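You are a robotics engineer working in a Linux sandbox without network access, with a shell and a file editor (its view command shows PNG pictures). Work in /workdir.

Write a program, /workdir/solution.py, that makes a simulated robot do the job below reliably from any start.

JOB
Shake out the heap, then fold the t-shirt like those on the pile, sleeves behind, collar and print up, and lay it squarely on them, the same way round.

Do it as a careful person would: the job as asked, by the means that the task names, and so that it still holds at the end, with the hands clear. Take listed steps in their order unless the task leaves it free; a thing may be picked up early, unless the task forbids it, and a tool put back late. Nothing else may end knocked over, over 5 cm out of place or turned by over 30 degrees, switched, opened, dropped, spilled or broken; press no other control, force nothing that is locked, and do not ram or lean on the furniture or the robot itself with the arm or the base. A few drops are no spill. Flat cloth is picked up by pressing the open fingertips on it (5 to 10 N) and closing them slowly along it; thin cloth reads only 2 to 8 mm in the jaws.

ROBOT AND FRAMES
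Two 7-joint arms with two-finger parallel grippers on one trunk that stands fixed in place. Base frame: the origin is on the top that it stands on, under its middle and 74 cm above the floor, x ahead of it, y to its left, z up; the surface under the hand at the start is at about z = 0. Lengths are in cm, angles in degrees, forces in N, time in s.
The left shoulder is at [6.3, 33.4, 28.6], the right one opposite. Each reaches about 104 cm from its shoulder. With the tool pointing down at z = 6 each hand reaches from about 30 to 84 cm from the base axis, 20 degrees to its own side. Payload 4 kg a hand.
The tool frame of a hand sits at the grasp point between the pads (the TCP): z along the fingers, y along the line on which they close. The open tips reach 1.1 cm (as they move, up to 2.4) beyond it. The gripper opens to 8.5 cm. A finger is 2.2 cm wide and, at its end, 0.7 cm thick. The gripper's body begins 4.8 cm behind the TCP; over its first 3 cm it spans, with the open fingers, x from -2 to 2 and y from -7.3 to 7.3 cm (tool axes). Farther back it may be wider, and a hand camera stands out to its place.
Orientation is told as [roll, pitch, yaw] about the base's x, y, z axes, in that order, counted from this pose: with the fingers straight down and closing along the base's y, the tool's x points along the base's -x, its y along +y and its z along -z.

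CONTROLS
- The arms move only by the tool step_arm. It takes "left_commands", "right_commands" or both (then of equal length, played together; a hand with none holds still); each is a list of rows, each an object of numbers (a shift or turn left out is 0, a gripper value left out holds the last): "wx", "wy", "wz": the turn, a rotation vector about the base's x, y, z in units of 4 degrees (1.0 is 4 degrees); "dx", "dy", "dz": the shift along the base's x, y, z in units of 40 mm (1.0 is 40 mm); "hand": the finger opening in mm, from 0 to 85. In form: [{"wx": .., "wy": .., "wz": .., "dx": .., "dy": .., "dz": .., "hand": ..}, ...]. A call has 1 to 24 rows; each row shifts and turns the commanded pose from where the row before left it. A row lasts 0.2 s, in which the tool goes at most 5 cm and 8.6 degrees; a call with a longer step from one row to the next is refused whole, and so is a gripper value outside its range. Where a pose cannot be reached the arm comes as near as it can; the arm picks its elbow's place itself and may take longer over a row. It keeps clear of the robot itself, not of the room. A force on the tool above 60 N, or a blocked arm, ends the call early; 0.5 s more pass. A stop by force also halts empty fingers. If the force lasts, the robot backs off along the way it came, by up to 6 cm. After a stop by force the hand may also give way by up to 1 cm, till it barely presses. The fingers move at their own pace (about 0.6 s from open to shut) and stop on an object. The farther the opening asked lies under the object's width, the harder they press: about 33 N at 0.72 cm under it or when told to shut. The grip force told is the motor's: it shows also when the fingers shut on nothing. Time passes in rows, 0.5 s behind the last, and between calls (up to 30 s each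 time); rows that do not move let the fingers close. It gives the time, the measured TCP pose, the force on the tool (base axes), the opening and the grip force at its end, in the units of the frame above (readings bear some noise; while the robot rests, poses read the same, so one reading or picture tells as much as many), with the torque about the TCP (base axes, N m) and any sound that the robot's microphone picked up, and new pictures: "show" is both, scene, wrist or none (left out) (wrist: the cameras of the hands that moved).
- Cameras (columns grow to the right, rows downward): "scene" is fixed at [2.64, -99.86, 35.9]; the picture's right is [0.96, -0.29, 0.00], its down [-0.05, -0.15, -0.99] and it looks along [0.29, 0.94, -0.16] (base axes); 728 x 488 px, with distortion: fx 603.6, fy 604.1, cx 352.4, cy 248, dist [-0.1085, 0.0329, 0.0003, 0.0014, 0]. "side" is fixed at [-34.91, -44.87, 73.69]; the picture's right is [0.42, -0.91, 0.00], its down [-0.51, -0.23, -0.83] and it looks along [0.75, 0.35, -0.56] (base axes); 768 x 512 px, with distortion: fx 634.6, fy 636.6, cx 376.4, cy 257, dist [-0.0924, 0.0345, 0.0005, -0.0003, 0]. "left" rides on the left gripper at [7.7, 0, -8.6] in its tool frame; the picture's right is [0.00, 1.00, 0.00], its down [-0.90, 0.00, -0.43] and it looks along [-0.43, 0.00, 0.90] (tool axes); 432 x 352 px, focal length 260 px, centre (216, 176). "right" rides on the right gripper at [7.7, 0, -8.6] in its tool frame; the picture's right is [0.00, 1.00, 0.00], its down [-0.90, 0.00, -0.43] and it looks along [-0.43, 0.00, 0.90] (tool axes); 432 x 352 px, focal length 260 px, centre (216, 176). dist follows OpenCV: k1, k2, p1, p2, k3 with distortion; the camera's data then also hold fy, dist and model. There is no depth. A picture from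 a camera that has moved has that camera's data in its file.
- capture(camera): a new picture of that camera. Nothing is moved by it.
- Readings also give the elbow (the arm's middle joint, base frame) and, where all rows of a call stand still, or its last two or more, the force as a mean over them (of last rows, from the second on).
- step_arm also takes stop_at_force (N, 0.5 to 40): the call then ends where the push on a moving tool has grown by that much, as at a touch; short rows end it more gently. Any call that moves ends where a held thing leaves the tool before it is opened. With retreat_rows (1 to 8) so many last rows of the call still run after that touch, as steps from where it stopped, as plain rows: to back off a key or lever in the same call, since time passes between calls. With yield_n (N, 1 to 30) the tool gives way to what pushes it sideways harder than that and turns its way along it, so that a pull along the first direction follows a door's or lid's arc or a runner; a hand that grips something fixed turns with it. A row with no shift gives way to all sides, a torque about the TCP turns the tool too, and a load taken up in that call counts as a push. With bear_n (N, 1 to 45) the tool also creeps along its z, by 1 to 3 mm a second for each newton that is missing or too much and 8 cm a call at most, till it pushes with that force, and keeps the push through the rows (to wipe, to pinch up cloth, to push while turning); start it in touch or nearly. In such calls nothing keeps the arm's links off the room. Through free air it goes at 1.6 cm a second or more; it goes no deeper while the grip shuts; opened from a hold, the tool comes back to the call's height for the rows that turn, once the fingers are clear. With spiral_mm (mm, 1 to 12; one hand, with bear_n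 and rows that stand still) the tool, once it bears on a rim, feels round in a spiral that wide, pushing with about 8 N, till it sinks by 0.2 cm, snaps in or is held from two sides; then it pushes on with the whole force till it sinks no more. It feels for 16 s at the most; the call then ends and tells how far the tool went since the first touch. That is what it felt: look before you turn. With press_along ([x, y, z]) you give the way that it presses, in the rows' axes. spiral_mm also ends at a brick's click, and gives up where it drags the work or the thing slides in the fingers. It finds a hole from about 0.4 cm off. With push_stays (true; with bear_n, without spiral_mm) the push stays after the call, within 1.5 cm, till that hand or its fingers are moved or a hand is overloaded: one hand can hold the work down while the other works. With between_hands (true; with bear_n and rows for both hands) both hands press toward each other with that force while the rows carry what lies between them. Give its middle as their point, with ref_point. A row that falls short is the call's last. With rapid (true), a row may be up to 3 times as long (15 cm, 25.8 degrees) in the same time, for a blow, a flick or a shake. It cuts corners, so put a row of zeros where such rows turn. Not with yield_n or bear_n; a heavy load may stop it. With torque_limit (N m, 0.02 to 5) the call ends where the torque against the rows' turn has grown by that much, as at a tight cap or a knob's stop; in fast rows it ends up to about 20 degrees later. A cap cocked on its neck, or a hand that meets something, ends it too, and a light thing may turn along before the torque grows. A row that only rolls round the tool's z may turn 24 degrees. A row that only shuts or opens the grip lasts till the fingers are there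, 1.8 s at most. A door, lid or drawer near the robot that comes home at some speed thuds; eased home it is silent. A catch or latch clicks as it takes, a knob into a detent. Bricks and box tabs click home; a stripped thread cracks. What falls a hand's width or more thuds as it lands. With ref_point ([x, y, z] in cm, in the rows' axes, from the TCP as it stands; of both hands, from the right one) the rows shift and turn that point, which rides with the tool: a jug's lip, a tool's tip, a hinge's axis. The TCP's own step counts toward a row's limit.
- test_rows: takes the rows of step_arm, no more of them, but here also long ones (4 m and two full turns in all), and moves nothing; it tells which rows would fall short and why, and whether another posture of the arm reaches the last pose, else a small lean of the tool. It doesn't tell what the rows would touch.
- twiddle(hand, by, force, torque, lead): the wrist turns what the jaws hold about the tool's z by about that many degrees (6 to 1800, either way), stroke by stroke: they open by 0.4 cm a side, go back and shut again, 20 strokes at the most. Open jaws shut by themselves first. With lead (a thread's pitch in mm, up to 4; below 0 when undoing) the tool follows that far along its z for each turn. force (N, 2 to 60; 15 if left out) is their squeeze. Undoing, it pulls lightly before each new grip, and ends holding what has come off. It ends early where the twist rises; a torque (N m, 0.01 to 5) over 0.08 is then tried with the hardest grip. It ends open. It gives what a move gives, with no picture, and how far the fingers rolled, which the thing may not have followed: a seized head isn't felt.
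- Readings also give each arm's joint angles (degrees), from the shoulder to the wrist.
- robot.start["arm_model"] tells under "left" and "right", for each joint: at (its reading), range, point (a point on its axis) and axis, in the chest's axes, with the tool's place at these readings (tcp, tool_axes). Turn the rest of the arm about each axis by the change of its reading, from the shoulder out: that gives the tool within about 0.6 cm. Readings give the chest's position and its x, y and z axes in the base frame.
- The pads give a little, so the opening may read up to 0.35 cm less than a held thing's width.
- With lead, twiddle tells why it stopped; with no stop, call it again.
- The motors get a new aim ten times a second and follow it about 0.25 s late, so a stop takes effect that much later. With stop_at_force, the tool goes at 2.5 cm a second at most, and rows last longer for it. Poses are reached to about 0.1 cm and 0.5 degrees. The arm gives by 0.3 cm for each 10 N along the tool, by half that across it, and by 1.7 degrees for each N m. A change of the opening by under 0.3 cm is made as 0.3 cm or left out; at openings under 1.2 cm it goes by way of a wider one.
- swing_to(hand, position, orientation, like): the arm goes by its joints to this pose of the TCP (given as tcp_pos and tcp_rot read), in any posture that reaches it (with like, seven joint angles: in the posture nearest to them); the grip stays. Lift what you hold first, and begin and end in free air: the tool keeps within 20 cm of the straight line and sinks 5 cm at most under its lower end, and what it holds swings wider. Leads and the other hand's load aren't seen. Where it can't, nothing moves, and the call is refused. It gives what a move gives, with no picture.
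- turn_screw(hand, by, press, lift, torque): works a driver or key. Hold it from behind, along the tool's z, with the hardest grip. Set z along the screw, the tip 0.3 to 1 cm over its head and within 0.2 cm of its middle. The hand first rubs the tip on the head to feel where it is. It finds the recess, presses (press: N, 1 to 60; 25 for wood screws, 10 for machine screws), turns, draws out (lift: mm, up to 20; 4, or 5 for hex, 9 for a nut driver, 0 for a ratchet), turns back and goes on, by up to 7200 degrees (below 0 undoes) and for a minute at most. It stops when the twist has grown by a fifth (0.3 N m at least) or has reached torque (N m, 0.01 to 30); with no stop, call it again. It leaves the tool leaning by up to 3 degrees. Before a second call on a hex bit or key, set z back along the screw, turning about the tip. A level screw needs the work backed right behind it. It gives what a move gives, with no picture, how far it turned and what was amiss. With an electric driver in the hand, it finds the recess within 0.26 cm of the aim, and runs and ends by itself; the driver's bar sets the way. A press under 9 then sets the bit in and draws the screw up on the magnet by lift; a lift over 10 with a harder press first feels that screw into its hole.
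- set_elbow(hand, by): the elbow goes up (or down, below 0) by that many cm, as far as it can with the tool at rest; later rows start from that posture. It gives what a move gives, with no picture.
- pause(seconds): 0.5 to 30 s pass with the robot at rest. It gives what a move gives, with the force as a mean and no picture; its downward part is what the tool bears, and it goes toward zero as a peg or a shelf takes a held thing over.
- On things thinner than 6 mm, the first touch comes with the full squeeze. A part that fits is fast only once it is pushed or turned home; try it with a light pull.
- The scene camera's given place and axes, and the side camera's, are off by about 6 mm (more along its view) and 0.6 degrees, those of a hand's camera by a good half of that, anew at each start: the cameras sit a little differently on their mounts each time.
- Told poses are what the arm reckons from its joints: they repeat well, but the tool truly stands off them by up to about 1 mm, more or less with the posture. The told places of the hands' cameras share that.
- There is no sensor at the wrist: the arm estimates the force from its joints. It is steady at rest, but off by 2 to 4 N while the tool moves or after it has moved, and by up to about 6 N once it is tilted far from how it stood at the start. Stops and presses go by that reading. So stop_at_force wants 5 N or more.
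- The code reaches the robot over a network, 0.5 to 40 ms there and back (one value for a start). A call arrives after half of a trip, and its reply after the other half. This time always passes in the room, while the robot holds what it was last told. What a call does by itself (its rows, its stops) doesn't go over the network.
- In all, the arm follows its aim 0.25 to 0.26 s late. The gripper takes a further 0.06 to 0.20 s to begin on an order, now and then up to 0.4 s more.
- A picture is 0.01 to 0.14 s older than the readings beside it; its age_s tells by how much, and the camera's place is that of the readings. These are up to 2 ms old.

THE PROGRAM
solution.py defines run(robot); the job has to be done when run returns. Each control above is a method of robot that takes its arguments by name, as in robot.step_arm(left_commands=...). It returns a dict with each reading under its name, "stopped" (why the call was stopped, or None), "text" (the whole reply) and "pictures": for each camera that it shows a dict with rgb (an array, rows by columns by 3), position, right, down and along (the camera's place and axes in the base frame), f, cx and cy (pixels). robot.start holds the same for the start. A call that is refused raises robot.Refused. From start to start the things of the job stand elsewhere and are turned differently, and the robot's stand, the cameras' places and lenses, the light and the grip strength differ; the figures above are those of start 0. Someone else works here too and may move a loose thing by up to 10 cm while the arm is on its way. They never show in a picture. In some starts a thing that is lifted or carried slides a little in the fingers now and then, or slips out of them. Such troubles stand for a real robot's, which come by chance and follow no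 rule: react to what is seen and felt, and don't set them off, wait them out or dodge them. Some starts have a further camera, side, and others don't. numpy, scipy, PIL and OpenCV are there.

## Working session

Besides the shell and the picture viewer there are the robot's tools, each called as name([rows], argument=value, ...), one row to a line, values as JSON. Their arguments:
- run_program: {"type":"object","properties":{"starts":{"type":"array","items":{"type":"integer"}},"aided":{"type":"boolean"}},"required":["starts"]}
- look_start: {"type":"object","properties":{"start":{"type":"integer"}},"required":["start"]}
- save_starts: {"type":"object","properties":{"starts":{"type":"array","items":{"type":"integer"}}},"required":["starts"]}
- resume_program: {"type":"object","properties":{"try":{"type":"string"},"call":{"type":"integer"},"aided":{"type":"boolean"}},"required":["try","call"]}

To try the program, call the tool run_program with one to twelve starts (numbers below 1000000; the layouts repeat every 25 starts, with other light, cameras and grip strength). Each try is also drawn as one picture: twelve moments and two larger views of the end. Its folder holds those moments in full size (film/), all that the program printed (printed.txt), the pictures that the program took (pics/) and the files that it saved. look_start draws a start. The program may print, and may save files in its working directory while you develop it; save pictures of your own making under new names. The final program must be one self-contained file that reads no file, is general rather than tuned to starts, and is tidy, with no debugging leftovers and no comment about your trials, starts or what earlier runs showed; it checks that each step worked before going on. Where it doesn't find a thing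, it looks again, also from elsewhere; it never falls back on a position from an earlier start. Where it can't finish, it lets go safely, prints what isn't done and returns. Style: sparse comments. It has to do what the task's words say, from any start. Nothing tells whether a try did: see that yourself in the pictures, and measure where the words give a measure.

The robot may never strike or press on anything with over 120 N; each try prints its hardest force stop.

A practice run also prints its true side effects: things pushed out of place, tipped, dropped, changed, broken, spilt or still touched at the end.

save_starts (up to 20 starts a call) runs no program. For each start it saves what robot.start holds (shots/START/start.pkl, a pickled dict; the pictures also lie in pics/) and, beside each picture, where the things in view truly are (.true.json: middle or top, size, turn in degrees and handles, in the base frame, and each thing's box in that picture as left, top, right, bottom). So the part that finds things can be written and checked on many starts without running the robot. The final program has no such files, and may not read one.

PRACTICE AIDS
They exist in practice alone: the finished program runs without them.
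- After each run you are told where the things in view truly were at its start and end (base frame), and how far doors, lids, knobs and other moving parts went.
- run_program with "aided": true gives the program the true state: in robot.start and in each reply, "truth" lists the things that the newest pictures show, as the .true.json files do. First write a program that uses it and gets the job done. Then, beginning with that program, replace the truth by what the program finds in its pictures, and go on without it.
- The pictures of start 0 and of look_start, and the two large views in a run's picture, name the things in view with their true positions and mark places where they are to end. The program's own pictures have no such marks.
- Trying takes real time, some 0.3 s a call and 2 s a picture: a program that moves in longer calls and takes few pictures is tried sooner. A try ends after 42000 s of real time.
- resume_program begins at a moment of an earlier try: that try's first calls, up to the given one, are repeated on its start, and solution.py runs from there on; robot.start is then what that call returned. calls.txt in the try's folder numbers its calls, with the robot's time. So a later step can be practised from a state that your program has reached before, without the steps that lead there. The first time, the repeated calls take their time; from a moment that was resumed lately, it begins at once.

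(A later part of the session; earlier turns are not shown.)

run_program(starts=[900,901,902,903,904,905,906,907,908,909,910,911], aided=false)

```text
start 900: the program ran to its end; ended at 439 s after 197 calls; force stops 0; side effects: none; picture: runs/050_start900/film.png
truly, at the start (base frame, cm): rumpled teal t-shirt middle [24.1, -11.3, 3.2], its own corners (two of the hem, then the upper outer ends) [[16.2, -11.8, 0.1], [23.4, -10.9, 0.1], [29.1, -21.1, 0.1], [18.5, -3.6, 0.1]], the middle of its top edge [32.5, -13.5, 0.5], 21% lying open; folded teal t-shirt middle [15.7, -56.9, 3.6], turned -79.0 degrees; folded teal t-shirt middle [15.7, -56.0, 1.5], turned -82.0 degrees; shirt board middle [15.4, -56.6, 0.3], turned -80.0 degrees
truly, at the end (base frame, cm): rumpled teal t-shirt middle [14.7, -57.2, 6.2], its own corners (two of the hem, then the upper outer ends) [[22.3, -55.6, 6.0], [23.5, -57.7, 5.9], [16.1, -60.6, 5.6], [17.3, -52.9, 6.8]], the middle of its top edge [25.5, -56.1, 4.8], 26% lying open; folded teal t-shirt middle [15.7, -56.9, 3.6], turned -79.0 degrees; folded teal t-shirt middle [15.7, -56.0, 1.5], turned -82.0 degrees; shirt board middle [15.4, -56.6, 0.3], turned -80.0 degrees

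start 901: the program ran to its end; ended at 1629 s after 750 calls; force stops 0; side effects: none; picture: runs/050_start901/film.png
truly, at the start (base frame, cm): rumpled teal t-shirt middle [1.0, -16.6, 3.2], its own corners (two of the hem, then the upper outer ends) [[-3.3, -23.3, 0.1], [0.3, -17.0, 0.1], [11.9, -18.4, 0.1], [-8.5, -16.5, 0.1]], the middle of its top edge [7.8, -11.1, 0.5], 20% lying open; folded teal t-shirt middle [28.1, -40.4, 3.6], turned -51.0 degrees; folded teal t-shirt middle [28.1, -40.7, 1.5], turned -53.0 degrees; shirt board middle [27.7, -40.3, 0.3], turned -52.0 degrees; box of coloured card middle [58.4, -94.4, 2.9], turned -135.0 degrees
truly, at the end (base frame, cm): rumpled teal t-shirt middle [26.5, -40.8, 5.9], its own corners (two of the hem, then the upper outer ends) [[30.8, -34.9, 5.7], [31.2, -35.9, 5.8], [34.2, -38.6, 5.7], [23.4, -32.2, 5.2]], the middle of its top edge [35.5, -33.3, 4.8], 28% lying open; folded teal t-shirt middle [28.1, -40.6, 3.6], turned -51.0 degrees; folded teal t-shirt middle [28.1, -40.8, 1.5], turned -54.0 degrees; shirt board middle [27.7, -40.5, 0.3], turned -53.0 degrees
Not done: the shirt is not folded and on the pile.

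start 902: the program ran to its end; ended at 858 s after 391 calls; force stops 0; side effects: none; picture: runs/050_start902/film.png
truly, at the start (base frame, cm): rumpled teal t-shirt middle [13.8, 12.1, 3.2], its own corners (two of the hem, then the upper outer ends) [[9.0, 18.5, 0.1], [13.7, 12.9, 0.1], [8.3, 2.6, 0.1], [17.2, 21.0, 0.1]], the middle of its top edge [16.6, 3.9, 0.5], 21% lying open
truly, at the end (base frame, cm): rumpled teal t-shirt middle [-25.1, -11.0, 6.4], its own corners (two of the hem, then the upper outer ends) [[-17.7, -11.8, 7.6], [-19.1, -19.0, 7.0], [-30.8, -17.2, 7.3], [-19.8, -5.9, 6.2]], the middle of its top edge [-14.8, -15.4, 5.1], 27% lying open; folded teal t-shirt middle [-23.2, -12.2, 3.6], turned -111.0 degrees; folded teal t-shirt middle [-23.4, -11.9, 1.5], turned -113.0 degrees; shirt board middle [-23.4, -11.8, 0.3], turned -112.0 degrees

start 903: the program ran to its end; ended at 511 s after 247 calls; force stops 0; side effects: none; picture: runs/050_start903/film.png
truly, at the start (base frame, cm): rumpled teal t-shirt middle [16.1, 8.4, 3.2], its own corners (two of the hem, then the upper outer ends) [[10.7, 14.2, 0.1], [16.0, 9.1, 0.1], [11.6, -1.7, 0.1], [18.6, 17.5, 0.1]], the middle of its top edge [19.7, 0.4, 0.5], 20% lying open
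truly, at the end (base frame, cm): rumpled teal t-shirt middle [-22.3, -15.0, 6.1], its own corners (two of the hem, then the upper outer ends) [[-18.0, -20.1, 6.0], [-19.9, -19.3, 7.1], [-19.8, -21.6, 6.4], [-15.3, -14.9, 5.6]], the middle of its top edge [-16.7, -25.8, 4.8], 30% lying open; folded teal t-shirt middle [-22.0, -16.6, 3.6], turned -158.0 degrees; folded teal t-shirt middle [-21.5, -15.8, 1.5], turned -161.0 degrees; shirt board middle [-21.9, -16.2, 0.3], turned -160.0 degrees

start 904: the program ran to its end; ended at 391 s after 185 calls; force stops 0; side effects: none; picture: runs/050_start904/film.png
truly, at the start (base frame, cm): rumpled teal t-shirt middle [12.9, -11.1, 3.2], its own corners (two of the hem, then the upper outer ends) [[9.7, -18.3, 0.1], [12.3, -11.5, 0.1], [23.9, -11.0, 0.1], [3.5, -12.5, 0.1]], the middle of its top edge [18.7, -4.6, 0.5], 20% lying open; folded teal t-shirt middle [39.0, -41.7, 3.6], turned -63.0 degrees; folded teal t-shirt middle [38.5, -41.5, 1.5], turned -66.0 degrees; shirt board middle [38.6, -41.6, 0.3], turned -64.0 degrees
truly, at the end (base frame, cm): rumpled teal t-shirt middle [36.8, -42.7, 6.1], its own corners (two of the hem, then the upper outer ends) [[45.3, -39.8, 6.1], [45.3, -41.2, 5.6], [42.6, -47.7, 6.0], [33.6, -38.2, 5.5]], the middle of its top edge [46.0, -37.2, 4.8], 27% lying open; folded teal t-shirt middle [39.0, -41.7, 3.6], turned -63.0 degrees; folded teal t-shirt middle [38.5, -41.5, 1.5], turned -66.0 degrees; shirt board middle [38.6, -41.6, 0.3], turned -64.0 degrees

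start 905: the program ran to its end; ended at 878 s after 389 calls; force stops 0; side effects: none; picture: runs/050_start905/film.png
truly, at the start (base frame, cm): rumpled teal t-shirt middle [16.9, -5.3, 3.2], its own corners (two of the hem, then the upper outer ends) [[9.1, -6.8, 0.1], [16.2, -5.1, 0.1], [23.0, -14.6, 0.1], [10.5, 1.6, 0.1]], the middle of its top edge [25.5, -6.6, 0.5], 21% lying open; folded teal t-shirt middle [17.4, -57.1, 3.6], turned -77.0 degrees; folded teal t-shirt middle [17.3, -56.1, 1.5], turned -80.0 degrees; shirt board middle [17.0, -56.8, 0.3], turned -79.0 degrees
truly, at the end (base frame, cm): rumpled teal t-shirt middle [15.0, -57.8, 6.1], its own corners (two of the hem, then the upper outer ends) [[19.6, -55.5, 6.4], [20.5, -57.8, 6.0], [21.9, -60.7, 5.9], [20.7, -52.3, 5.0]], the middle of its top edge [27.0, -55.7, 4.8], 28% lying open; folded teal t-shirt middle [17.4, -57.1, 3.6], turned -77.0 degrees; folded teal t-shirt middle [17.3, -56.1, 1.5], turned -80.0 degrees; shirt board middle [17.0, -56.8, 0.3], turned -79.0 degrees

start 906: the program ran to its end; ended at 845 s after 382 calls; force stops 0; side effects: none; picture: runs/050_start906/film.png
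truly, at the start (base frame, cm): rumpled teal t-shirt middle [17.0, -13.3, 3.2], its own corners (two of the hem, then the upper outer ends) [[9.1, -13.4, 0.1], [16.4, -12.9, 0.1], [21.6, -23.4, 0.1], [11.8, -5.4, 0.1]], the middle of its top edge [25.3, -15.9, 0.5], 21% lying open; folded teal t-shirt middle [16.0, -56.3, 3.6], turned -103.0 degrees; folded teal t-shirt middle [15.9, -56.2, 1.5], turned -106.0 degrees; shirt board middle [15.8, -56.0, 0.3], turned -105.0 degrees
truly, at the end (base frame, cm): rumpled teal t-shirt middle [14.4, -55.6, 6.1], its own corners (two of the hem, then the upper outer ends) [[21.5, -55.6, 5.7], [22.3, -58.6, 6.2], [10.2, -62.0, 5.9], [20.0, -51.8, 6.5]], the middle of its top edge [25.3, -58.5, 4.8], 27% lying open; folded teal t-shirt middle [16.0, -56.3, 3.6], turned -103.0 degrees; folded teal t-shirt middle [15.9, -56.2, 1.5], turned -106.0 degrees; shirt board middle [15.8, -56.0, 0.3], turned -105.0 degrees

start 907: the program ran to its end; ended at 780 s after 390 calls; force stops 0; side effects: none; picture: runs/050_start907/film.png
truly, at the start (base frame, cm): rumpled teal t-shirt middle [17.3, -19.1, 3.2], its own corners (two of the hem, then the upper outer ends) [[10.1, -22.4, 0.1], [16.6, -19.0, 0.1], [25.5, -26.6, 0.1], [9.4, -13.9, 0.1]], the middle of its top edge [26.0, -18.2, 0.5], 21% lying open; folded teal t-shirt middle [36.2, -40.8, 3.6], turned -67.0 degrees; folded teal t-shirt middle [35.6, -40.4, 1.5], turned -69.0 degrees; shirt board middle [35.9, -40.7, 0.3], turned -68.0 degrees
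truly, at the end (base frame, cm): rumpled teal t-shirt middle [34.1, -41.5, 6.0], its own corners (two of the hem, then the upper outer ends) [[38.6, -36.9, 5.6], [41.3, -38.8, 5.4], [41.2, -42.8, 5.8], [37.0, -34.9, 5.7]], the middle of its top edge [45.3, -37.4, 5.3], 27% lying open; folded teal t-shirt middle [36.2, -40.8, 3.6], turned -67.0 degrees; folded teal t-shirt middle [35.6, -40.4, 1.5], turned -69.0 degrees; shirt board middle [35.9, -40.7, 0.3], turned -68.0 degrees

start 908: the program ran to its end; ended at 483 s after 221 calls; force stops 0; side effects: none; picture: runs/050_start908/film.png
truly, at the start (base frame, cm): rumpled teal t-shirt middle [17.0, 12.9, 3.2], its own corners (two of the hem, then the upper outer ends) [[11.0, 18.1, 0.1], [16.7, 13.6, 0.1], [13.7, 2.4, 0.1], [18.4, 22.3, 0.1]], the middle of its top edge [21.4, 5.4, 0.5], 20% lying open
truly, at the end (base frame, cm): rumpled teal t-shirt middle [-21.9, -15.2, 6.1], its own corners (two of the hem, then the upper outer ends) [[-18.3, -19.4, 6.2], [-19.5, -19.9, 6.0], [-22.3, -22.7, 5.2], [-15.9, -15.2, 6.8]], the middle of its top edge [-17.3, -26.3, 4.8], 28% lying open; folded teal t-shirt middle [-22.1, -17.4, 3.6], turned -153.0 degrees; folded teal t-shirt middle [-21.9, -16.9, 1.5], turned -156.0 degrees; shirt board middle [-22.0, -17.0, 0.3], turned -155.0 degrees

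start 909: the program ran to its end; ended at 478 s after 234 calls; force stops 0; side effects: none; picture: runs/050_start909/film.png
truly, at the start (base frame, cm): rumpled teal t-shirt middle [17.0, 12.8, 3.2], its own corners (two of the hem, then the upper outer ends) [[10.4, 17.2, 0.1], [16.7, 13.5, 0.1], [15.0, 1.9, 0.1], [17.2, 22.3, 0.1]], the middle of its top edge [22.3, 5.9, 0.5], 21% lying open
truly, at the end (base frame, cm): rumpled teal t-shirt middle [-20.5, -10.8, 6.1], its own corners (two of the hem, then the upper outer ends) [[-14.6, -13.4, 5.2], [-16.4, -15.2, 7.2], [-22.7, -16.2, 6.5], [-12.6, -12.8, 5.1]], the middle of its top edge [-13.5, -19.5, 4.8], 27% lying open; folded teal t-shirt middle [-19.3, -10.9, 3.6], turned -135.0 degrees; folded teal t-shirt middle [-19.3, -10.6, 1.5], turned -137.0 degrees; shirt board middle [-19.3, -10.5, 0.3], turned -136.0 degrees

start 910: the program ran to its end; ended at 414 s after 186 calls; force stops 0; side effects: none; picture: runs/050_start910/film.png
truly, at the start (base frame, cm): rumpled teal t-shirt middle [2.1, -14.9, 3.2], its own corners (two of the hem, then the upper outer ends) [[-4.2, -19.7, 0.1], [1.4, -15.0, 0.1], [11.8, -20.3, 0.1], [-6.7, -11.6, 0.1]], the middle of its top edge [10.4, -12.1, 0.5], 21% lying open; folded teal t-shirt middle [26.5, -41.4, 3.6], turned -37.0 degrees; folded teal t-shirt middle [26.0, -40.9, 1.5], turned -40.0 degrees; shirt board middle [26.1, -41.5, 0.3], turned -39.0 degrees
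truly, at the end (base frame, cm): rumpled teal t-shirt middle [26.0, -41.7, 6.1], its own corners (two of the hem, then the upper outer ends) [[30.2, -34.5, 6.8], [30.9, -34.2, 5.9], [34.6, -41.5, 5.8], [22.2, -36.0, 6.3]], the middle of its top edge [31.2, -33.6, 5.1], 25% lying open; folded teal t-shirt middle [26.5, -41.4, 3.6], turned -37.0 degrees; folded teal t-shirt middle [26.0, -40.9, 1.5], turned -40.0 degrees; shirt board middle [26.1, -41.5, 0.3], turned -39.0 degrees

start 911: the program ran to its end; ended at 448 s after 207 calls; force stops 0; side effects: none; picture: runs/050_start911/film.png
truly, at the start (base frame, cm): rumpled teal t-shirt middle [26.0, -4.4, 3.2], its own corners (two of the hem, then the upper outer ends) [[18.2, -2.8, 0.1], [25.5, -3.9, 0.1], [28.3, -15.2, 0.1], [22.6, 4.5, 0.1]], the middle of its top edge [33.6, -8.7, 0.5], 21% lying open
truly, at the end (base frame, cm): rumpled teal t-shirt middle [11.9, -54.7, 6.3], its own corners (two of the hem, then the upper outer ends) [[16.9, -51.9, 5.7], [18.9, -54.1, 4.9], [16.4, -60.0, 5.6], [15.6, -50.1, 7.1]], the middle of its top edge [22.8, -51.8, 4.8], 27% lying open; folded teal t-shirt middle [14.2, -54.8, 3.6], turned -73.0 degrees; folded teal t-shirt middle [14.1, -54.1, 1.5], turned -76.0 degrees; shirt board middle [13.9, -54.6, 0.3], turned -74.0 degrees
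```

```bash
cd /workdir; cp -r src src_v50; python3 dev/story.py 50; grep -h "^HALVED None" runs/050_*/log.txt | cut -c1-120; cat dev/endv.py
```

```text
900 |0:A310 F37,-9,240 tips |1:A949/s16 F37,-9,240 hem |2:A1385 S[] side1 |3:A1019 S[1] side-1 |4:A679 S[-1,1] half |5:A339/s41 stack w0.59/0.59 over [ 0.3 0.7 -0.  0.6] shift [ 0.9 -0.8 3.8]  NEAT True
901 |0:A304 F28,0,285 tips |1:A937/s16 F28,0,285 tips |2:A950/s16 draw |3:A946/s18 F28,0,285 tips |4:A1012/s6 F28,0,285 tips |5:A1006 F34,-6,165 tips |6:A1186/s36 F37,-6,150 hem |7:A1384 S[] side1 |8:A1052 S[1] side-1 |9:A723 S[-1,1] half |10:A386/s40 F34,-6,165 tips |11:A410/s17 F43,-9,135 tips |12:A479/s37 F34,-6,165 tips |13:A1013 F37,-6,150 hem |14:A1078 F28,0,285 tips |15:A1017 F37,-6,150 hem |16:A1418/s47 S[] F43,-9,135 hem |17:A1316 S[] side1 |18:A1049 S[1] side-1 |19:A720 S[-1,1] half |20:A385/s36 F34,-6,165 tips |21:A713/s12 F37,-6,150 hem |22:A1421 S[] side1 |23:A1058 S[1] side-1 |24:A715 S[-1,1] !no room for arms |25:A666 S[-1,1] !no room for arms |26:A684 S[-1,1] !no room for arms |27:A685 S[-1,1] !no room for arms |28:A685 F34,-6,165 tips [#582 stop] |29:A743 F37,-6,150 hem |30:A1086 F34,-6,165 tips |31:A1353 S[] F37,-6,150 hem |32:A1434 S[] side1 |33:A1092 S[1] side-1 |34:A695 S[-1,1] half |35:A338/s25 stack w0.73/0.6
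902 |0:A305 draw |1:A420 F31,6,105 tips |2:A959/s11 F37,15,105 hem |3:A1389 S[] side1 |4:A1070 S[1] side-1 |5:A730 S[-1,1] half |6:A360/s35 F31,6,105 tips |7:A680/s19 F34,9,105 tips |8:A746 F37,15,105 hem |9:A1115 F34,9,105 tips |10:A810/s8 F37,15,105 hem |11:A1147/s38 F31,6,105 tips |12:A1222/s40 F37,12,75 hem |13:A1347 S[] side1 |14:A1089 S[1] side-1 |15:A719 S[-1,1] half |16:A367/s38 stack w0.76/0.68 over [ 0.  0.4 0.6 -0.1] shift [-0.3 1.7 3.1]  NEAT True
903 |0:A297 draw |1:A367 F34,9,120 tips |2:A760/s34 F31,6,285 hem |3:A1292/s37 F37,9,120 hem |4:A1380 S[] side1 |5:A1090 S[1] side-1 |6:A724 S[-1,1] half !left hand holds too little cloth |7:A691 S[-1,1] half |8:A390/s39 stack w0.6/0.6 over [1.1 0.3 0.6 1.7] shift [1.5 1. 3.8]  NEAT True
904 |0:A302 F34,-3,255 tips |1:A820 F31,-3,270 hem |2:A1427 S[] side1 |3:A1108 S[1] side-1 |4:A713 S[-1,1] half |5:A375/s42 stack w0.75/0.63 over [-0.1 0.3 1.  0. ] shift [-0.4 0.8 3.8]  NEAT True
905 |0:A295 draw |1:A512 F37,-9,240 hem |2:A1115/s36 F37,-9,240 tips |3:A1224/s40 F40,6,285 hem |4:A1500 S[] side1 |5:A1102 S[1] side-1 |6:A718 S[-1,1] half |7:A384/s39 F37,-9,240 tips |8:A612 F40,6,285 hem |9:A737/s13 F37,-9,240 hem |10:A1391 F37,-9,240 tips |11:A1202 F37,-9,240 hem |12:A1364 S[] side1 |13:A1008 S[1] side-1 |14:A677 S[-1,1] half |15:A369/s41 stack w0.56/0.72 over [0.2 0. 1.6 0.7] shift [ 0.9 -1.2 3.8]  NEAT True
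906 |0:A313 F37,-9,240 tips |1:A1068/s4 F37,-9,240 hem |2:A1409 S[] side1 |3:A1050 S[1] side-1 |4:A712 S[-1,1] half |5:A453/s31 F37,-9,240 tips |6:A711/s17 F37,-9,240 hem |7:A1011 F37,-9,240 tips |8:A1140 F37,-9,240 hem |9:A1099 F37,-9,240 tips |10:A1158 F37,-9,240 hem |11:A1372 S[] side1 |12:A1074 S[1] side-1 |13:A711 S[-1,1] half |14:A375/s40 stack w0.68/0.84 w0.64 over [0.1 0.8 0.3 0.3] shift [ 0.5 -0.5 3.7]  NEAT True
907 |0:A299 F31,-3,270 tips |1:A923/s17 F31,-3,270 hem |2:A1423 S[] side1 |3:A1048 S[1] side-1 |4:A692 S[-1,1] half [#120 stop] |5:A365/s37 F31,-3,270 tips |6:A629/s11 F34,-3,285 tips |7:A550/s18 F34,-3,285 tips |8:A817/s15 F31,-3,270 hem |9:A1333 F31,-3,270 tips |10:A1021 F31,-3,270 hem |11:A1410 S[] side1 |12:A1026 S[1] side-1 |13:A700 S[-1,1] half |14:A377/s39 stack w0.6/0.72 over [ 0.1 0.7 1.5 -0. ] shift [ 0.5 -0.9 3.9]  NEAT True
908 |0:A306 draw |1:A417 F37,12,120 tips |2:A976/s4 F37,12,120 hem |3:A1383 S[] side1 |4:A1063 S[1] side-1 |5:A724 S[-1,1] half |6:A391/s41 stack w0.6/0.72 over [ 0.7 0.5 1. -0.1] shift [1.6 0.8 3.9]  NEAT True
909 |0:A295 draw |1:A404 F37,12,120 tips |2:A919/s4 F37,12,120 hem |3:A1380 S[] side1 |4:A1043 S[1] side-1 |5:A702 S[-1,1] half |6:A355/s37 stack stack stack stack w0.55/0.6 over [ 0.8 0.2 -0.  1.2] shift [ 1.8 -1.4 3.5]  NEAT True
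910 |0:A302 F40,-9,135 tips |1:A954/s13 F40,-9,135 hem |2:A1332 S[] side1 |3:A1051 S[1] side-1 |4:A695 S[-1,1] half |5:A356/s39 stack w0.64/0.64 over [ 0.2 0.5 -0.  0. ] shift [ 0.7 -0.3 3.8]  NEAT True
911 |0:A300 F37,-9,240 tips |1:A979/s16 F37,-9,240 hem |2:A1398 S[] side1 |3:A1095 S[1] side-1 |4:A708 S[-1,1] half |5:A373/s41 stack w0.58/0.58 over [ 0.  0.7 0.6 -0. ] shift [0.5 0.5 4.3]  NEAT True
HALVED None box (array([ 48.7, -12.4]), 322) [21.5 20.2 88.9] [-3.6 -0.6]
HALVED None box (array([ 53.4, -19.5]), 315) [22.  20.3 86.4] [-2.7 -0.2]
HALVED None box (array([40.2,  1.4]), 286) [21.8 18.8 87.9] [-2.4  1.2]
HALVED None box (array([34.9, 20.1]), 104) [23.1 18.6 89.6] [-2.7 -1.1]
HALVED None box (array([39.6, 10.9]), 396) [20.  28.6 79.3] [-4.2 -1.6]
HALVED None box (array([32.9, 10.7]), 91) [22.6 17.9 90.5] [-2.9  0.8]
# endv.py RUN starts [letter]: crops of the slanted end views
exec(open('/workdir/dev/sheet.py').read().split("if __name__")[0])
a=sys.argv;ims=[];L=a[3] if len(a)>3 else 'e'
for n in a[2].split(','):
    d=f'/workdir/runs/{int(a[1]):03d}_start{n}'
    for k in '012':
        if not os.path.exists(f'{d}/look_{L}{k}.pkl'): continue
        i,t,c=pickle.load(open(f'{d}/look_{L}{k}.pkl','rb'));pic=getview(d,i)[0]
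        p=at(c,6);u,v=project(pic,p);kk=pic['f']*17/rays(pic,p)[2]
        M=np.array([[kk/130,0,u-kk],[0,kk/130,v-kk]],'f4')
        im=cv2.warpAffine(pic['rgb'][...,::-1],M,(260,260),flags=cv2.WARP_INVERSE_MAP|cv2.INTER_CUBIC)
        im=np.clip(im*(205/max(np.percentile(im,97),1)),0,255).astype('u1')
        cv2.putText(im,f'{n}:{L}{k}',(2,13),0,.45,(0,0,255),1);ims.append(im)
mont(ims,'/workdir/dev/a.png',6,260)
```

```bash
cd /workdir; wc -l src/*.py; cat src/h_job.py
```

```text
   303 src/a_core.py
   211 src/b_motion.py
   259 src/c_vision.py
   174 src/d_shape.py
   150 src/e_look.py
   129 src/f_plan.py
   104 src/f_transfer.py
    82 src/g_hands.py
   484 src/h_job.py
    85 src/z_dev.py
  1981 total


# ---------------------------------------------------------------- the moves, as tracks

HEM_SPAN, TIP_SPAN = 30.5, 44.0
HEM_DRAPE = ((27.5, 47), (13.5, 34), (-1.5, 19), (-13.5, 7), (-18.5, 3))  # u and z of the hands
TIP_DRAPE = ((-15, 37), (0, 21), (17, 3.5))
LOW_DRAPE = ((-15, 37), (-8, 15), (3, 7), (17, 3.5))
SLEEVE_GRIP = (14.0, 17.0)
SIDE_LINES = (-1.0, 0.35)  # narrower at the hem, where the flaps loosen while the shirt hangs
FOLD_GRIP, FOLD_DEPTH, FOLD_OPENING = 6.5, 1.4, 45
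SUN_TO_COLLAR = 13.9
AIM = (-0.2, 0.3)  # makes up for how the cloth falls from the fingers
ALL_LAYERS = 0.5  # what the jaws read when they hold the flaps too
MOST_MOVES = 70


def line_of(p, q, frame):
    """The middle of two pinches, the bearing across them, that bearing turned to the frame's, and their distance."""
    angle = bearing(p - q) - 90
    return (p + q) / 2, angle, angle + wrap(frame.angle - angle), np.linalg.norm(p - q)


def drape(frame, angle, span, stations):
    return [(frame.world((u, 0)), angle, span, z) for u, z in stations]


def hem_tracks(p, q, inward, frame):
    """Lifts the shirt by its hem till it hangs free, and draws it down onto the frame; p ends on the frame's left."""
    middle, start, end, span = line_of(p, q, frame)
    peeled, taut = middle + 8 * inward, span + 1.5
    top = drape(frame, end, taut, HEM_DRAPE)[0]
    return held_line((middle, start, span, PINCH_Z), (peeled, start, taut, 16), ((peeled + top[0]) / 2, (start + end) / 2, taut, 34),
                     top, *drape(frame, end, max(taut, HEM_SPAN), HEM_DRAPE[1:]))


def tip_tracks(p, q, frame, widest=0, stations=TIP_DRAPE):
    """Lifts the shirt by two tips, spreads it in the air and draws it down onto the frame."""
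    middle, start, end, span = line_of(p, q, frame)
    top = drape(frame, end, span, stations)[0]
    return held_line((middle, start, span, PINCH_Z), (middle, start, span, 14), ((middle + top[0]) / 2, (start + end) / 2, span, 28),
                     top, *drape(frame, end, max(widest, span), stations))


def side_tracks(frame, side, half, grips):
    """Turns a side in; the grips (u, v) at the hem and the sleeve are given as for the left side."""
    return [arc(frame, -90 * side, (u, side * v), (u, side * (2 * line - v)), 0.8 * (v - line), 3.3, 25)
            for (u, v), line in zip(grips, np.add(half, SIDE_LINES))]


def collar_tracks(frame, grips, pile):
    """Turns the upper half over onto the lower, so that it is as long as the shirts on the pile."""
    line = HALF_LENGTH - pile.length - 0.6
    return [arc(frame, 180, (u, v), (2 * line - u, v), 15, 4.5, 20) for u, v in grips]


class Places:
    """Knows the frames in which a shirt can be spread, folded and taken away."""

    UNFIT = 1500

    def __init__(self, room, planner):
        self.room, self.planner, self.pile, self.half = room, planner, room.pile, room.pile.width / 2
        ground = along(mirrored([(-23, 0), (-23, 17), (3, 17), (5, 21), (12, 22), (19, 14), (23, 5), (23, 0)]), 4)
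        frames = [Frame((x, y), a) for x in range(22, 56, 3) for y in range(-24, 25, 3) for a in range(75, 290, 15)]
        xy = np.array([f.world(ground) for f in frames])
        free = np.minimum(room.around(np.dstack([xy, np.zeros(xy.shape[:2])])), room.pile.distance(xy))
        free = np.minimum(free, room.table.inside(xy) - 2).min(1)
        frames = [f for f, gap in zip(frames, free) if gap > 0]
        extra = 2 * np.maximum(3 - free[free > 0], 0) ** 2
        rough = extra + sum(planner.rough(np.array([f.carry(pair) for f in frames]))
                            for pair in np.array(self.folds(Frame((0, 0), 0)))[:, :, [0, -1]])
        self.frames, self.costs = [], []
        for _ in range(min(70, len(frames))):
            i = rough.argmin()
            self.frames.append(frames[i])
            self.costs.append(min(self.cost(frames[i]) + extra[i], self.UNFIT))
            rough += self.nearness(frames[i], frames) * (4 + self.costs[-1] / 25)
            rough[i] = np.inf
        self.costs, angles = np.array(self.costs), np.array([f.angle for f in self.frames])
        for angle in set(angles[self.costs < self.costs.min() + 500]):
            frame = self.frames[np.where(angles == angle, self.costs, np.inf).argmin()]
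            grips = frame.world([(-1, -FOLD_GRIP), (-1, FOLD_GRIP)])
            transfer = Transfer(room, grips, Frame(self.pile.world((-9, 0)), self.pile.angle), self.pile.top)
            self.costs[angles == angle] += min([cost for cost, _ in transfer.plans(Transfer.GUESSES[:2])] + [400])
        self.middle = np.mean([self.frames[i].centre for i in np.argsort(self.costs)[:8]], 0)

    def folds(self, frame, margin=0.0):
        return [*(side_tracks(frame, s, self.half, [(-20 - margin, 14.8 + margin), np.add(SLEEVE_GRIP, margin)]) for s in (1, -1)),
                collar_tracks(frame, [(18.3 + margin, s * (self.half - 2)) for s in (1, -1)], self.pile)]

    def total(self, moves):
        """The cost of some moves; infinite if there is no room for one of them."""
        total = 0
        for tracks in moves:
            total += self.planner.plan(tracks)[0] if total < np.inf else 0
        return total

    def cost(self, frame):
        """The cost of all the moves in a frame, allowing for a shirt that comes to lie a little off."""
        p, q = frame.world([(-12, 14.7), (-12, -14.7)])
        total = self.total(self.folds(frame) + [hem_tracks(p, q, frame.u, frame)])
        if total < np.inf:
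            for tracks in self.folds(frame, 1.5) + self.folds(Frame(frame.world((-2, 0)), frame.angle))[:2]:
                total += min(self.planner.plan(tracks)[0], 400) / 2
        return total

    @staticmethod
    def nearness(frame, frames):
        """1 for the frames that are much like this one, else 0."""
        return np.array([np.linalg.norm(f.centre - frame.centre) < 5 and abs(wrap(f.angle - frame.angle)) < 10 for f in frames], float)

    def suits(self, frame):
        """Whether a shirt can be folded where it lies; if not, frames like this one become dearer."""
        if abs(wrap(frame.angle)) > 62 and self.total(self.folds(frame)) < np.inf:
            return True
        self.costs += 150 * self.nearness(frame, self.frames)
        return False

    def best(self, options, most=np.inf):
        """The cheapest of options (cost, bearing, frame -> tracks) in any frame: the frame and the ways, or None."""
        order = sorted((cost + extra + (wrap(frame.angle - angle) / 14) ** 2, i, k) for k, (extra, angle, _) in enumerate(options)
                       for i, (frame, cost) in enumerate(zip(self.frames, self.costs)) if cost < most)
        least, found = np.inf, None
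        for cost, i, k in order:
            if cost + 15 > least:
                break
            more, ways = self.planner.plan(options[k][2](self.frames[i]))
            if cost + more < least:
                least, found = cost + more, (self.frames[i], ways)
        return found


# ---------------------------------------------------------------- the job

class Job:
    """Looks, tells how far the shirt has come, and makes the next move."""

    def __init__(self, robot):
        self.room = Room(robot.start, find_table(list(robot.start["pictures"].values())))
        self.rig = Rig(robot, self.room)
        self.eyes, self.planner = Eyes(self.rig), Planner(self.room)
        self.hands = Hands(self.rig, self.eyes)
        self.places = self.expected = self.frame = self.bare = None
        self.folded, self.halved = frozenset(), False
        self.history, self.shaken = [], []

    def repeats(self, *moves):
        """How often these moves were made since the last move of another kind."""
        return len(list(itertools.takewhile(moves.__contains__, self.history[::-1])))

    def plan(self, *choices, **options):
        """The ways for the first of some choices of tracks for which there is room."""
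        for tracks in choices:
            ways = self.planner.plan(tracks, **options)[1]
            if ways:
                return ways
        raise Trouble("no room for the arms")

    def expect(self, frame, points=mirrored(PATTERN)):
        self.expected = frame.world(np.array(points) * 1.05)

    def find_pile(self):
        known = self.room.pile

        def inspect(near):
            pile = (known is None or known.distance(near) < 8) and self.eyes.pile_at(near)
            return pile if pile and (known is None or known.distance(pile.centre) < 3) else None

        pile = (known and inspect(known.centre)) or self.eyes.search(inspect)
        if pile is None:
            raise Trouble("the pile was not found")
        self.room.pile = pile
        if self.places is None or np.linalg.norm(pile.centre - self.places.pile.centre) > 2:
            self.places = Places(self.room, self.planner)

    def find_shirt(self):
        shape = self.expected is not None and self.eyes.shirt_at(self.expected, 1.5 if self.halved else 0.4)
        shape = shape or self.eyes.search(self.eyes.shirt_at, self.room.pile)
        if shape is None:
            raise Trouble("the shirt was not found")
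        self.expected = shape.outline[::len(shape.outline) // 16]
        return shape

    def spread(self, shape):
        """The flat or partly folded shirt that the outline shows, or None."""
        half = self.room.pile.width / 2
        guesses = [(Frame(hem.world((HALF_LENGTH, 0)), hem.angle), frozenset()) for hem in shape.edges[:2]]
        if self.frame:
            for folded in {self.folded, self.folded | {1}, self.folded | {-1}}:
                middle = self.frame.world((0, -3.8 * sum(folded)))
                guesses += [(self.frame, folded), (Frame(self.frame.centre + shape.centre - middle, self.frame.angle), folded)]
        spreads = [s for s in (Spread(shape, *guess, half) for guess in guesses) if s.good]
        return min(spreads, key=lambda s: s.misfit, default=None)

    def step(self, failures):
        """Makes one move and tells whether the job is done. After many failures in a row it starts afresh."""
        if self.bare:
            return self.inspect()
        if self.places is None:
            self.find_pile()
        shape = self.find_shirt()
        box = self.halved_box(shape)
        if failures >= 4:
            self.frame, self.halved = None, False
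            pairs = self.tip_pairs(shape)
            if failures % 2 or not self.shake_out(shape, *pairs[0]):
                self.draw(shape, pairs[0])
        elif box:
            self.stack(shape, box)
        else:
            self.fold(shape)
        return False

    def fold(self, shape):
        spread = self.spread(shape)
        self.halved = False
        self.frame, self.folded = (spread.frame, spread.folded) if spread else (None, frozenset())
        face_up = shape.chart.area(shape.sun) > 25
        if spread is None:
            self.unfold(shape, face_up)
        elif not self.folded and (face_up or not self.places.suits(self.frame)):
            hem = Frame(self.frame.world((-HALF_LENGTH, 0)), self.frame.angle)
            self.lay_by_hem(shape, hem, shape.hem_grips(hem, 2 * HALF_WIDTH, 1.3), face_up) or self.unfold(shape, face_up)
        elif len(self.folded) < 2:
            self.fold_side(shape, -1 if 1 in self.folded else 1)
        else:
            widest = max(self.frame.local(shape.outline), key=lambda uv: abs(uv[1]))
            if abs(widest[1]) > self.room.pile.width / 2 + 1.7 and self.repeats("tuck") < 3:
                self.tuck(shape, widest)
            else:
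                self.fold_collar(shape)

    def unfold(self, shape, face_up):
        """Lays the shirt down anew: by a clean hem, else by the cuffs, an edge or two tips; draws it into reach where need be."""
        tries, shakes, wide = self.repeats("hem"), self.repeats("tips"), shape.area > 850
        edges = [e for e in shape.edges[:2] if e.promise > max(7.5, shape.edges[0].promise - 1) and shape.area > 480 and tries < 3]
        hems = [e for e in edges if sum([shakes > 0, e.u @ shape.lie.u > 0.8, e.whole_hem and e.width > 31 and tries < 2]) > 1]

        def lay(edge):
            grips = shape.hem_grips(edge, edge.width, 1.3 + 0.3 * tries) if edge.whole_hem else [*map(shape.tip, edge.ends)]
            return self.lay_by_hem(shape, edge, grips, face_up)

        if wide and any(map(lay, hems)):
            return
        if self.repeats("tips", "hem", "draw") >= (8 if shape.area < 1100 else 14):
            self.history.append("lift")
            return self.drag([shape.chart.xy[shape.depth == shape.depth.max()][0]], 0)
        pairs = [shape.cuff_grips()] if wide and shakes < 2 else []
        if any(self.shake_out(shape, *pair) for pair in pairs) or any(map(lay, edges)):
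            return
        pairs += self.tip_pairs(shape)
        if not any(self.shake_out(shape, *pair) for pair in pairs[:1 + 3 * max(self.repeats("draw") - 1, 0)]):
            self.draw(shape, pairs[0])

    def tip_pairs(self, shape):
        """Pairs of tips, the farthest apart first; those last that have led back to a shape like this one."""
        peaks, turn = shape.corners(30)
        doubt, rated = 0.03 * min(self.repeats("tips"), 4), []
        for i, j in itertools.combinations(peaks, 2):
            pair = shape.tip(i), shape.tip(j)
            span = np.linalg.norm(pair[0] - pair[1])
            stale = shape.area > 650 and any(abs(a - shape.area) < 60 and abs(s - span) < 7 for a, s in self.shaken[-3:])
            rated.append((span * self.rig.random.normal(1, doubt) + 0.02 * (turn[i] + turn[j]) - 25 * stale, pair))
        if not rated:
            raise Trouble("the shirt shows no tips")
        return [pair for _, pair in sorted(rated, key=lambda r: -r[0])]

    def shake_out(self, shape, p, q):
        table = self.room.table
        p, q = sorted((p, q), key=lambda xy: table.local(xy)[1])
        if self.planner.plan([t[:2] for t in tip_tracks(p, q, table)])[1] is None:
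            return False
        rolled = self.repeats("tips") > 0 and shape.area < 650
        # A shirt that is wound round the line between its tips unwinds when it is drawn the right way over the table.
        back, stations = 180 * (rolled and self.repeats("tips") % 2), LOW_DRAPE if rolled else TIP_DRAPE
        found = self.places.best([(extra, bearing(a - b) - 90, lambda f, a=a, b=b: tip_tracks(
            *(a, b)[::-1 if back else 1], Frame(f.centre, f.angle + back), TIP_SPAN, stations)) for extra, a, b in ((0, p, q), (150, q, p))])
        if found is None:
            return False
        frame, ways = Frame(found[0].centre, found[0].angle + back), found[1]
        self.history.append("tips")
        self.hands.approach(ways, shape)
        self.hands.pinch(ways)
        self.expect(frame, mirrored([(-17, 18), (18, 24)]))
        self.hands.carry(ways, slice(1, 4))
        self.hands.stretch(TIP_SPAN)
        self.hands.shake()
        self.hands.carry(self.way_down(frame, stations), slice(-len(stations), None))
        self.shaken.append((shape.area, np.linalg.norm(p - q)))
        self.hands.release(ways)
        return True

    def lay_by_hem(self, shape, hem, grips, flip):
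        p, q = grips[::-1] if flip else grips
        if self.planner.plan([t[:2] for t in hem_tracks(p, q, hem.u, hem)])[1] is None:
            return False
        found = self.places.best([(0, bearing(p - q) - 90, lambda f: hem_tracks(p, q, hem.u, f))], Places.UNFIT)
        if found is None:
            return False
        frame, ways = found
        self.history.append("hem")
        self.hands.approach(ways, shape)
        self.hands.pinch(ways)
        self.expect(frame)
        self.hands.carry(ways, slice(1, 4))
        if np.linalg.norm(p - q) < HEM_SPAN - 2.5:
            self.hands.stretch(HEM_SPAN)
            ways = self.way_down(frame, HEM_DRAPE)
        self.hands.carry(ways, slice(1 - len(HEM_DRAPE), None))
        self.hands.release(ways)
        return True

    def way_down(self, frame, stations):
        """The ways that lay the hanging shirt down with the hands as far apart as they now are; shorter where room lacks."""
        held = {h: self.rig.now(h) for h in sorted(HANDS, key=lambda h: -frame.local(self.rig.now(h))[1])}
        span, first = np.linalg.norm(held["left"][:2] - held["right"][:2]), stations[0][0]
        return self.plan(*(held_line(*drape(frame, frame.angle, span, [(first + share * (u - first), z) for u, z in stations]))
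                           for share in (1, 0.85, 0.6, 0.2)), hands=tuple(held), held=held)

    def draw(self, shape, tips):
        """Draws the shirt toward the working place: by the tip that is harder to reach, else by any part that can be."""
        p, q = sorted(tips, key=lambda xy: -xy[1])
        middle = self.places.middle + self.rig.random.normal(0, 1.5 * min(self.repeats("draw"), 4), 2)
        reach, shift = 17 * unit(unit(p - q) + [0, 1]), middle - shape.centre
        self.history.append("draw")

        def rank(pull):
            hand, tip, target = pull
            cost = self.planner.plan([track(Frame(tip, bearing(reach)), 90, (0, 0, PINCH_Z), (0, 0, 14))], (hand,))[0]
            return np.linalg.norm(target - tip) < 6, unit(target - tip) @ unit(shape.centre - tip) > 0.5, -cost

        others = [shape.tip(i) for i in sorted(shape.corners(25)[0], key=lambda i: -shape.outline[i] @ shift)] + [shape.centre]
        pulls = [pull[1:] for pull in sorted(zip(HANDS, (p, q), (middle + reach, middle - reach)), key=rank)]
        for grip, target in pulls + [(xy, xy + shift) for xy in others]:
            far = np.linalg.norm(target - grip)
            line = track(Frame(grip, bearing(target - grip)), 0, (0, 0, PINCH_Z), *[(s * far, 0, 7) for s in (0.1, 0.5, 0.9)], (far, 0, 3.5))
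            ways = self.planner.plan([line], turns=(0, 30, -30, 60, -60, 90))[1]
            if ways:
                self.hands.approach(ways, shape)
                self.hands.pinch(ways)
                self.expected = np.vstack([self.expected + 0.3 * (target - grip), target])
                self.hands.carry(ways)
                self.hands.release(ways, 40)
                return
        raise Trouble("the shirt is out of reach")

    def turn_over(self, shape, step, *choices):
        ways = self.plan(*choices)
        self.hands.approach(ways, shape)
        self.hands.turn_over(ways, step)

    def fold_side(self, shape, side):
        frame, move = self.frame, f"side {side}"
        deeper = 0.3 * min(self.repeats(move), 2)
        corner = shape.inset(frame.world((-19, side * 13)), -frame.u, 1.9)
        corner = shape.inset(corner, side * frame.v, 1.2 + deeper)
        sleeve = shape.nearest(frame.world(np.add(SLEEVE_GRIP, (1.2, 0.8)) * (1, side)), 1.25 + deeper)
        grips, inward = frame.local([corner, sleeve]) * [1, side], np.array([(1.0, -0.3), (0.0, -0.7)])
        self.history.append(move)
        self.turn_over(shape, 3, *(side_tracks(frame, side, self.room.pile.width / 2, grips + k * inward) for k in range(3)))

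    def tuck(self, shape, tip):
        """Turns in a sleeve that sticks out of a folded side."""
        self.history.append("tuck")
        half, side, u, v = self.room.pile.width / 2, np.sign(tip[1]), tip[0], abs(tip[1]) - 1.2
        self.turn_over(shape, 3, [arc(self.frame, -90 * side, (u, side * v), (u, side * min(2 * half - v - 3, half - 4)), 4, 4.0, 20)])

    def fold_collar(self, shape):
        frame, half = self.frame, self.room.pile.width / 2
        corners = [shape.inset(frame.world((16, s * (half - 2))), s * frame.v, 2.0) for s in (1, -1)]
        corners = [shape.inset(c, frame.u, 1.7 + 0.3 * min(self.repeats("half"), 2)) for c in corners]
        self.history.append("half")
        self.halved = True
        self.turn_over(shape, 3.5, collar_tracks(frame, frame.local(corners), self.room.pile))
        self.expect(frame, mirrored([(-23, half + 1), (1, half + 1)]))

    def halved_box(self, shape):
        """The frame of the finished fold, with u toward the collar, or None if it is lopsided or a sleeve sticks out."""
        pile, chart = self.room.pile, shape.chart
        if not (self.halved and chart.area(shape.sun) > 25):
            return None
        box, (length, width) = box_of(chart.xy[shape.mask], self.frame.angle + 180)
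        sun, leeway = chart.middle(shape.sun), min(self.history.count("half") - 1, 3)
        if max(abs(length - pile.length), abs(width - pile.width)) > 3.5 or shape.area < (0.915 - 0.025 * leeway) * length * width:
            return None
        # The collar may lie flipped or askew; the sides and the print tell how the shirt will lie once it has hung.
        u = np.arange(-8.0, 6.0)
        sides = [[box.local(shape.inset(box.world((k, 8 * s)), s * box.v, 0))[1] for k in u] for s in (1, -1)]
        slope, v = np.polyfit(u, np.mean(sides, 0), 1)
        if np.abs(sides - box.local(sun)[1]).max() > pile.width / 2 + 1.8 + 0.4 * leeway:
            return None
        collar = box.local(sun)[0] + SUN_TO_COLLAR
        return Frame(box.world(((collar - length / 2) / 2, v)), box.angle + np.degrees(slope))

    def stack(self, shape, box):
        """Carries the folded shirt by its fold onto the pile; failing that, to a place from which it can go on."""
        tries = self.repeats("stack")
        self.history.append("stack")
        self.find_pile()
        pile, places = self.room.pile, self.places
        bare = Survey(self.eyes, pile)
        grips = [shape.inset(box.world((-9, s * FOLD_GRIP)), -box.u, FOLD_DEPTH + 0.4 * min(tries, 2)) for s in (1, -1)]
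        skew = wrap(bearing(grips[0] - grips[1]) - 90 - box.angle)
        goals = [(Frame(pile.world(box.local(np.mean(grips, 0)) + AIM), pile.angle + skew), pile.top)]
        goals += [(Frame(places.frames[i].centre, places.frames[i].angle + 180), 0.0) for i in np.argsort(places.costs)[:5]]
        for goal, level in goals:
            for _, ways in Transfer(self.room, grips, goal, level).plans():
                try:
                    self.hands.approach(ways, shape, FOLD_OPENING)
                except NoWay:
                    continue
                if self.rig.can_follow(ways):
                    self.hands.pinch(ways, ALL_LAYERS if tries < 3 else 0.06)
                    self.hands.carry(ways, slice(1, Transfer.FREE.start), 3.5)
                    self.hands.check(ways)
                    self.bare, self.frame = bare if level else None, Frame(goal.centre, goal.angle + 180)
                    self.expect(goal, mirrored([(-3, 10), (21, 10)]))
                    self.hands.carry(ways, slice(Transfer.FREE.start, Transfer.FREE.stop + 1), 3.5)
                    self.rig.settle()
                    self.hands.carry(ways, slice(Transfer.FREE.stop + 1, -1), 2.5)
                    return self.hands.release(ways, 35, {h: w[-1] for h, w in ways.items()})
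        raise Trouble("no way to the pile")

    def inspect(self):
        """Tells whether the shirt lies squarely on the pile; if it lies there badly, takes it off again."""
        spill, shift = Survey(self.eyes, self.bare.pile, self.bare).change(self.bare)
        if self.is_neat(spill, shift):
            return True
        self.expected = None
        if spill.max() < 14 and 0.8 < shift[2] < 9 and self.repeats("off") < 3:
            self.take_off(shift[:2].clip(-4, 4))
        self.bare, self.frame, self.halved = None, None, False
        self.find_pile()
        return False

    @staticmethod
    def is_neat(spill, shift):
        """The points of the collar, which stand higher than the rest, are allowed a little more."""
        spill = spill - [0.4, 0, 0, 0]
        return (spill.max() < 2.1 and (spill[:2] + spill[2:]).max() < 2.7
                and abs(shift[0] - 0.8) < 2.4 and abs(shift[1]) < 2.0 and shift[2] > 0.8)

    def take_off(self, shift):
        """Takes the shirt by a shoulder, from which its front and back hang together."""
        pile, inward = self.room.pile, 2.5 * self.repeats("off")
        self.history.append("off")
        self.drag([pile.world(shift + (6.5 - inward, s * (6.5 - inward))) for s in (1, -1)], pile.top + 0.6)

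    def drag(self, grips, level):
        """Lifts the shirt with one hand, by any of the grips, and draws it out over the working place."""
        middle, plans = self.places.middle, []
        for grip in grips:
            onward, via = unit(middle - grip + [3, 0]), self.room.passage(grip, middle)
            stations = [(grip, level + PINCH_Z), (grip, 22), ((grip + via) / 2, 36), (via, 38),
                        (middle - 6 * onward, 36), (middle + 4 * onward, 20), (middle + 16 * onward, 5)]
            line = track(Frame((0, 0), 0), self.room.pile.angle, *[(*xy, z) for xy, z in stations])
            plans.append(self.planner.plan([line], turns=(0, 30, -30, 60, -60, 90)))
        ways = min(plans, key=lambda p: p[0])[1]
        if ways is None:
            raise Trouble("no room for the arms")
        self.hands.approach(ways)
        self.hands.pinch(ways)
        self.expected = middle + np.outer((-20, 0, 18), onward)
        self.hands.carry(ways)
        self.hands.release(ways)


def run(robot):
    job, troubles = Job(robot), []
    for hand in HANDS:
        job.rig.raise_elbow(hand)
    for _ in range(MOST_MOVES):
        try:
            if job.step(len(troubles)):
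                return
            troubles = []
        except (Trouble, robot.Refused, ValueError) as trouble:
            troubles.append(str(trouble))
            with contextlib.suppress(robot.Refused):
                job.hands.let_go()
            if len(troubles) > 9:
                break
    print("Not done: the shirt is not folded and on the pile.", *troubles[-1:])
```

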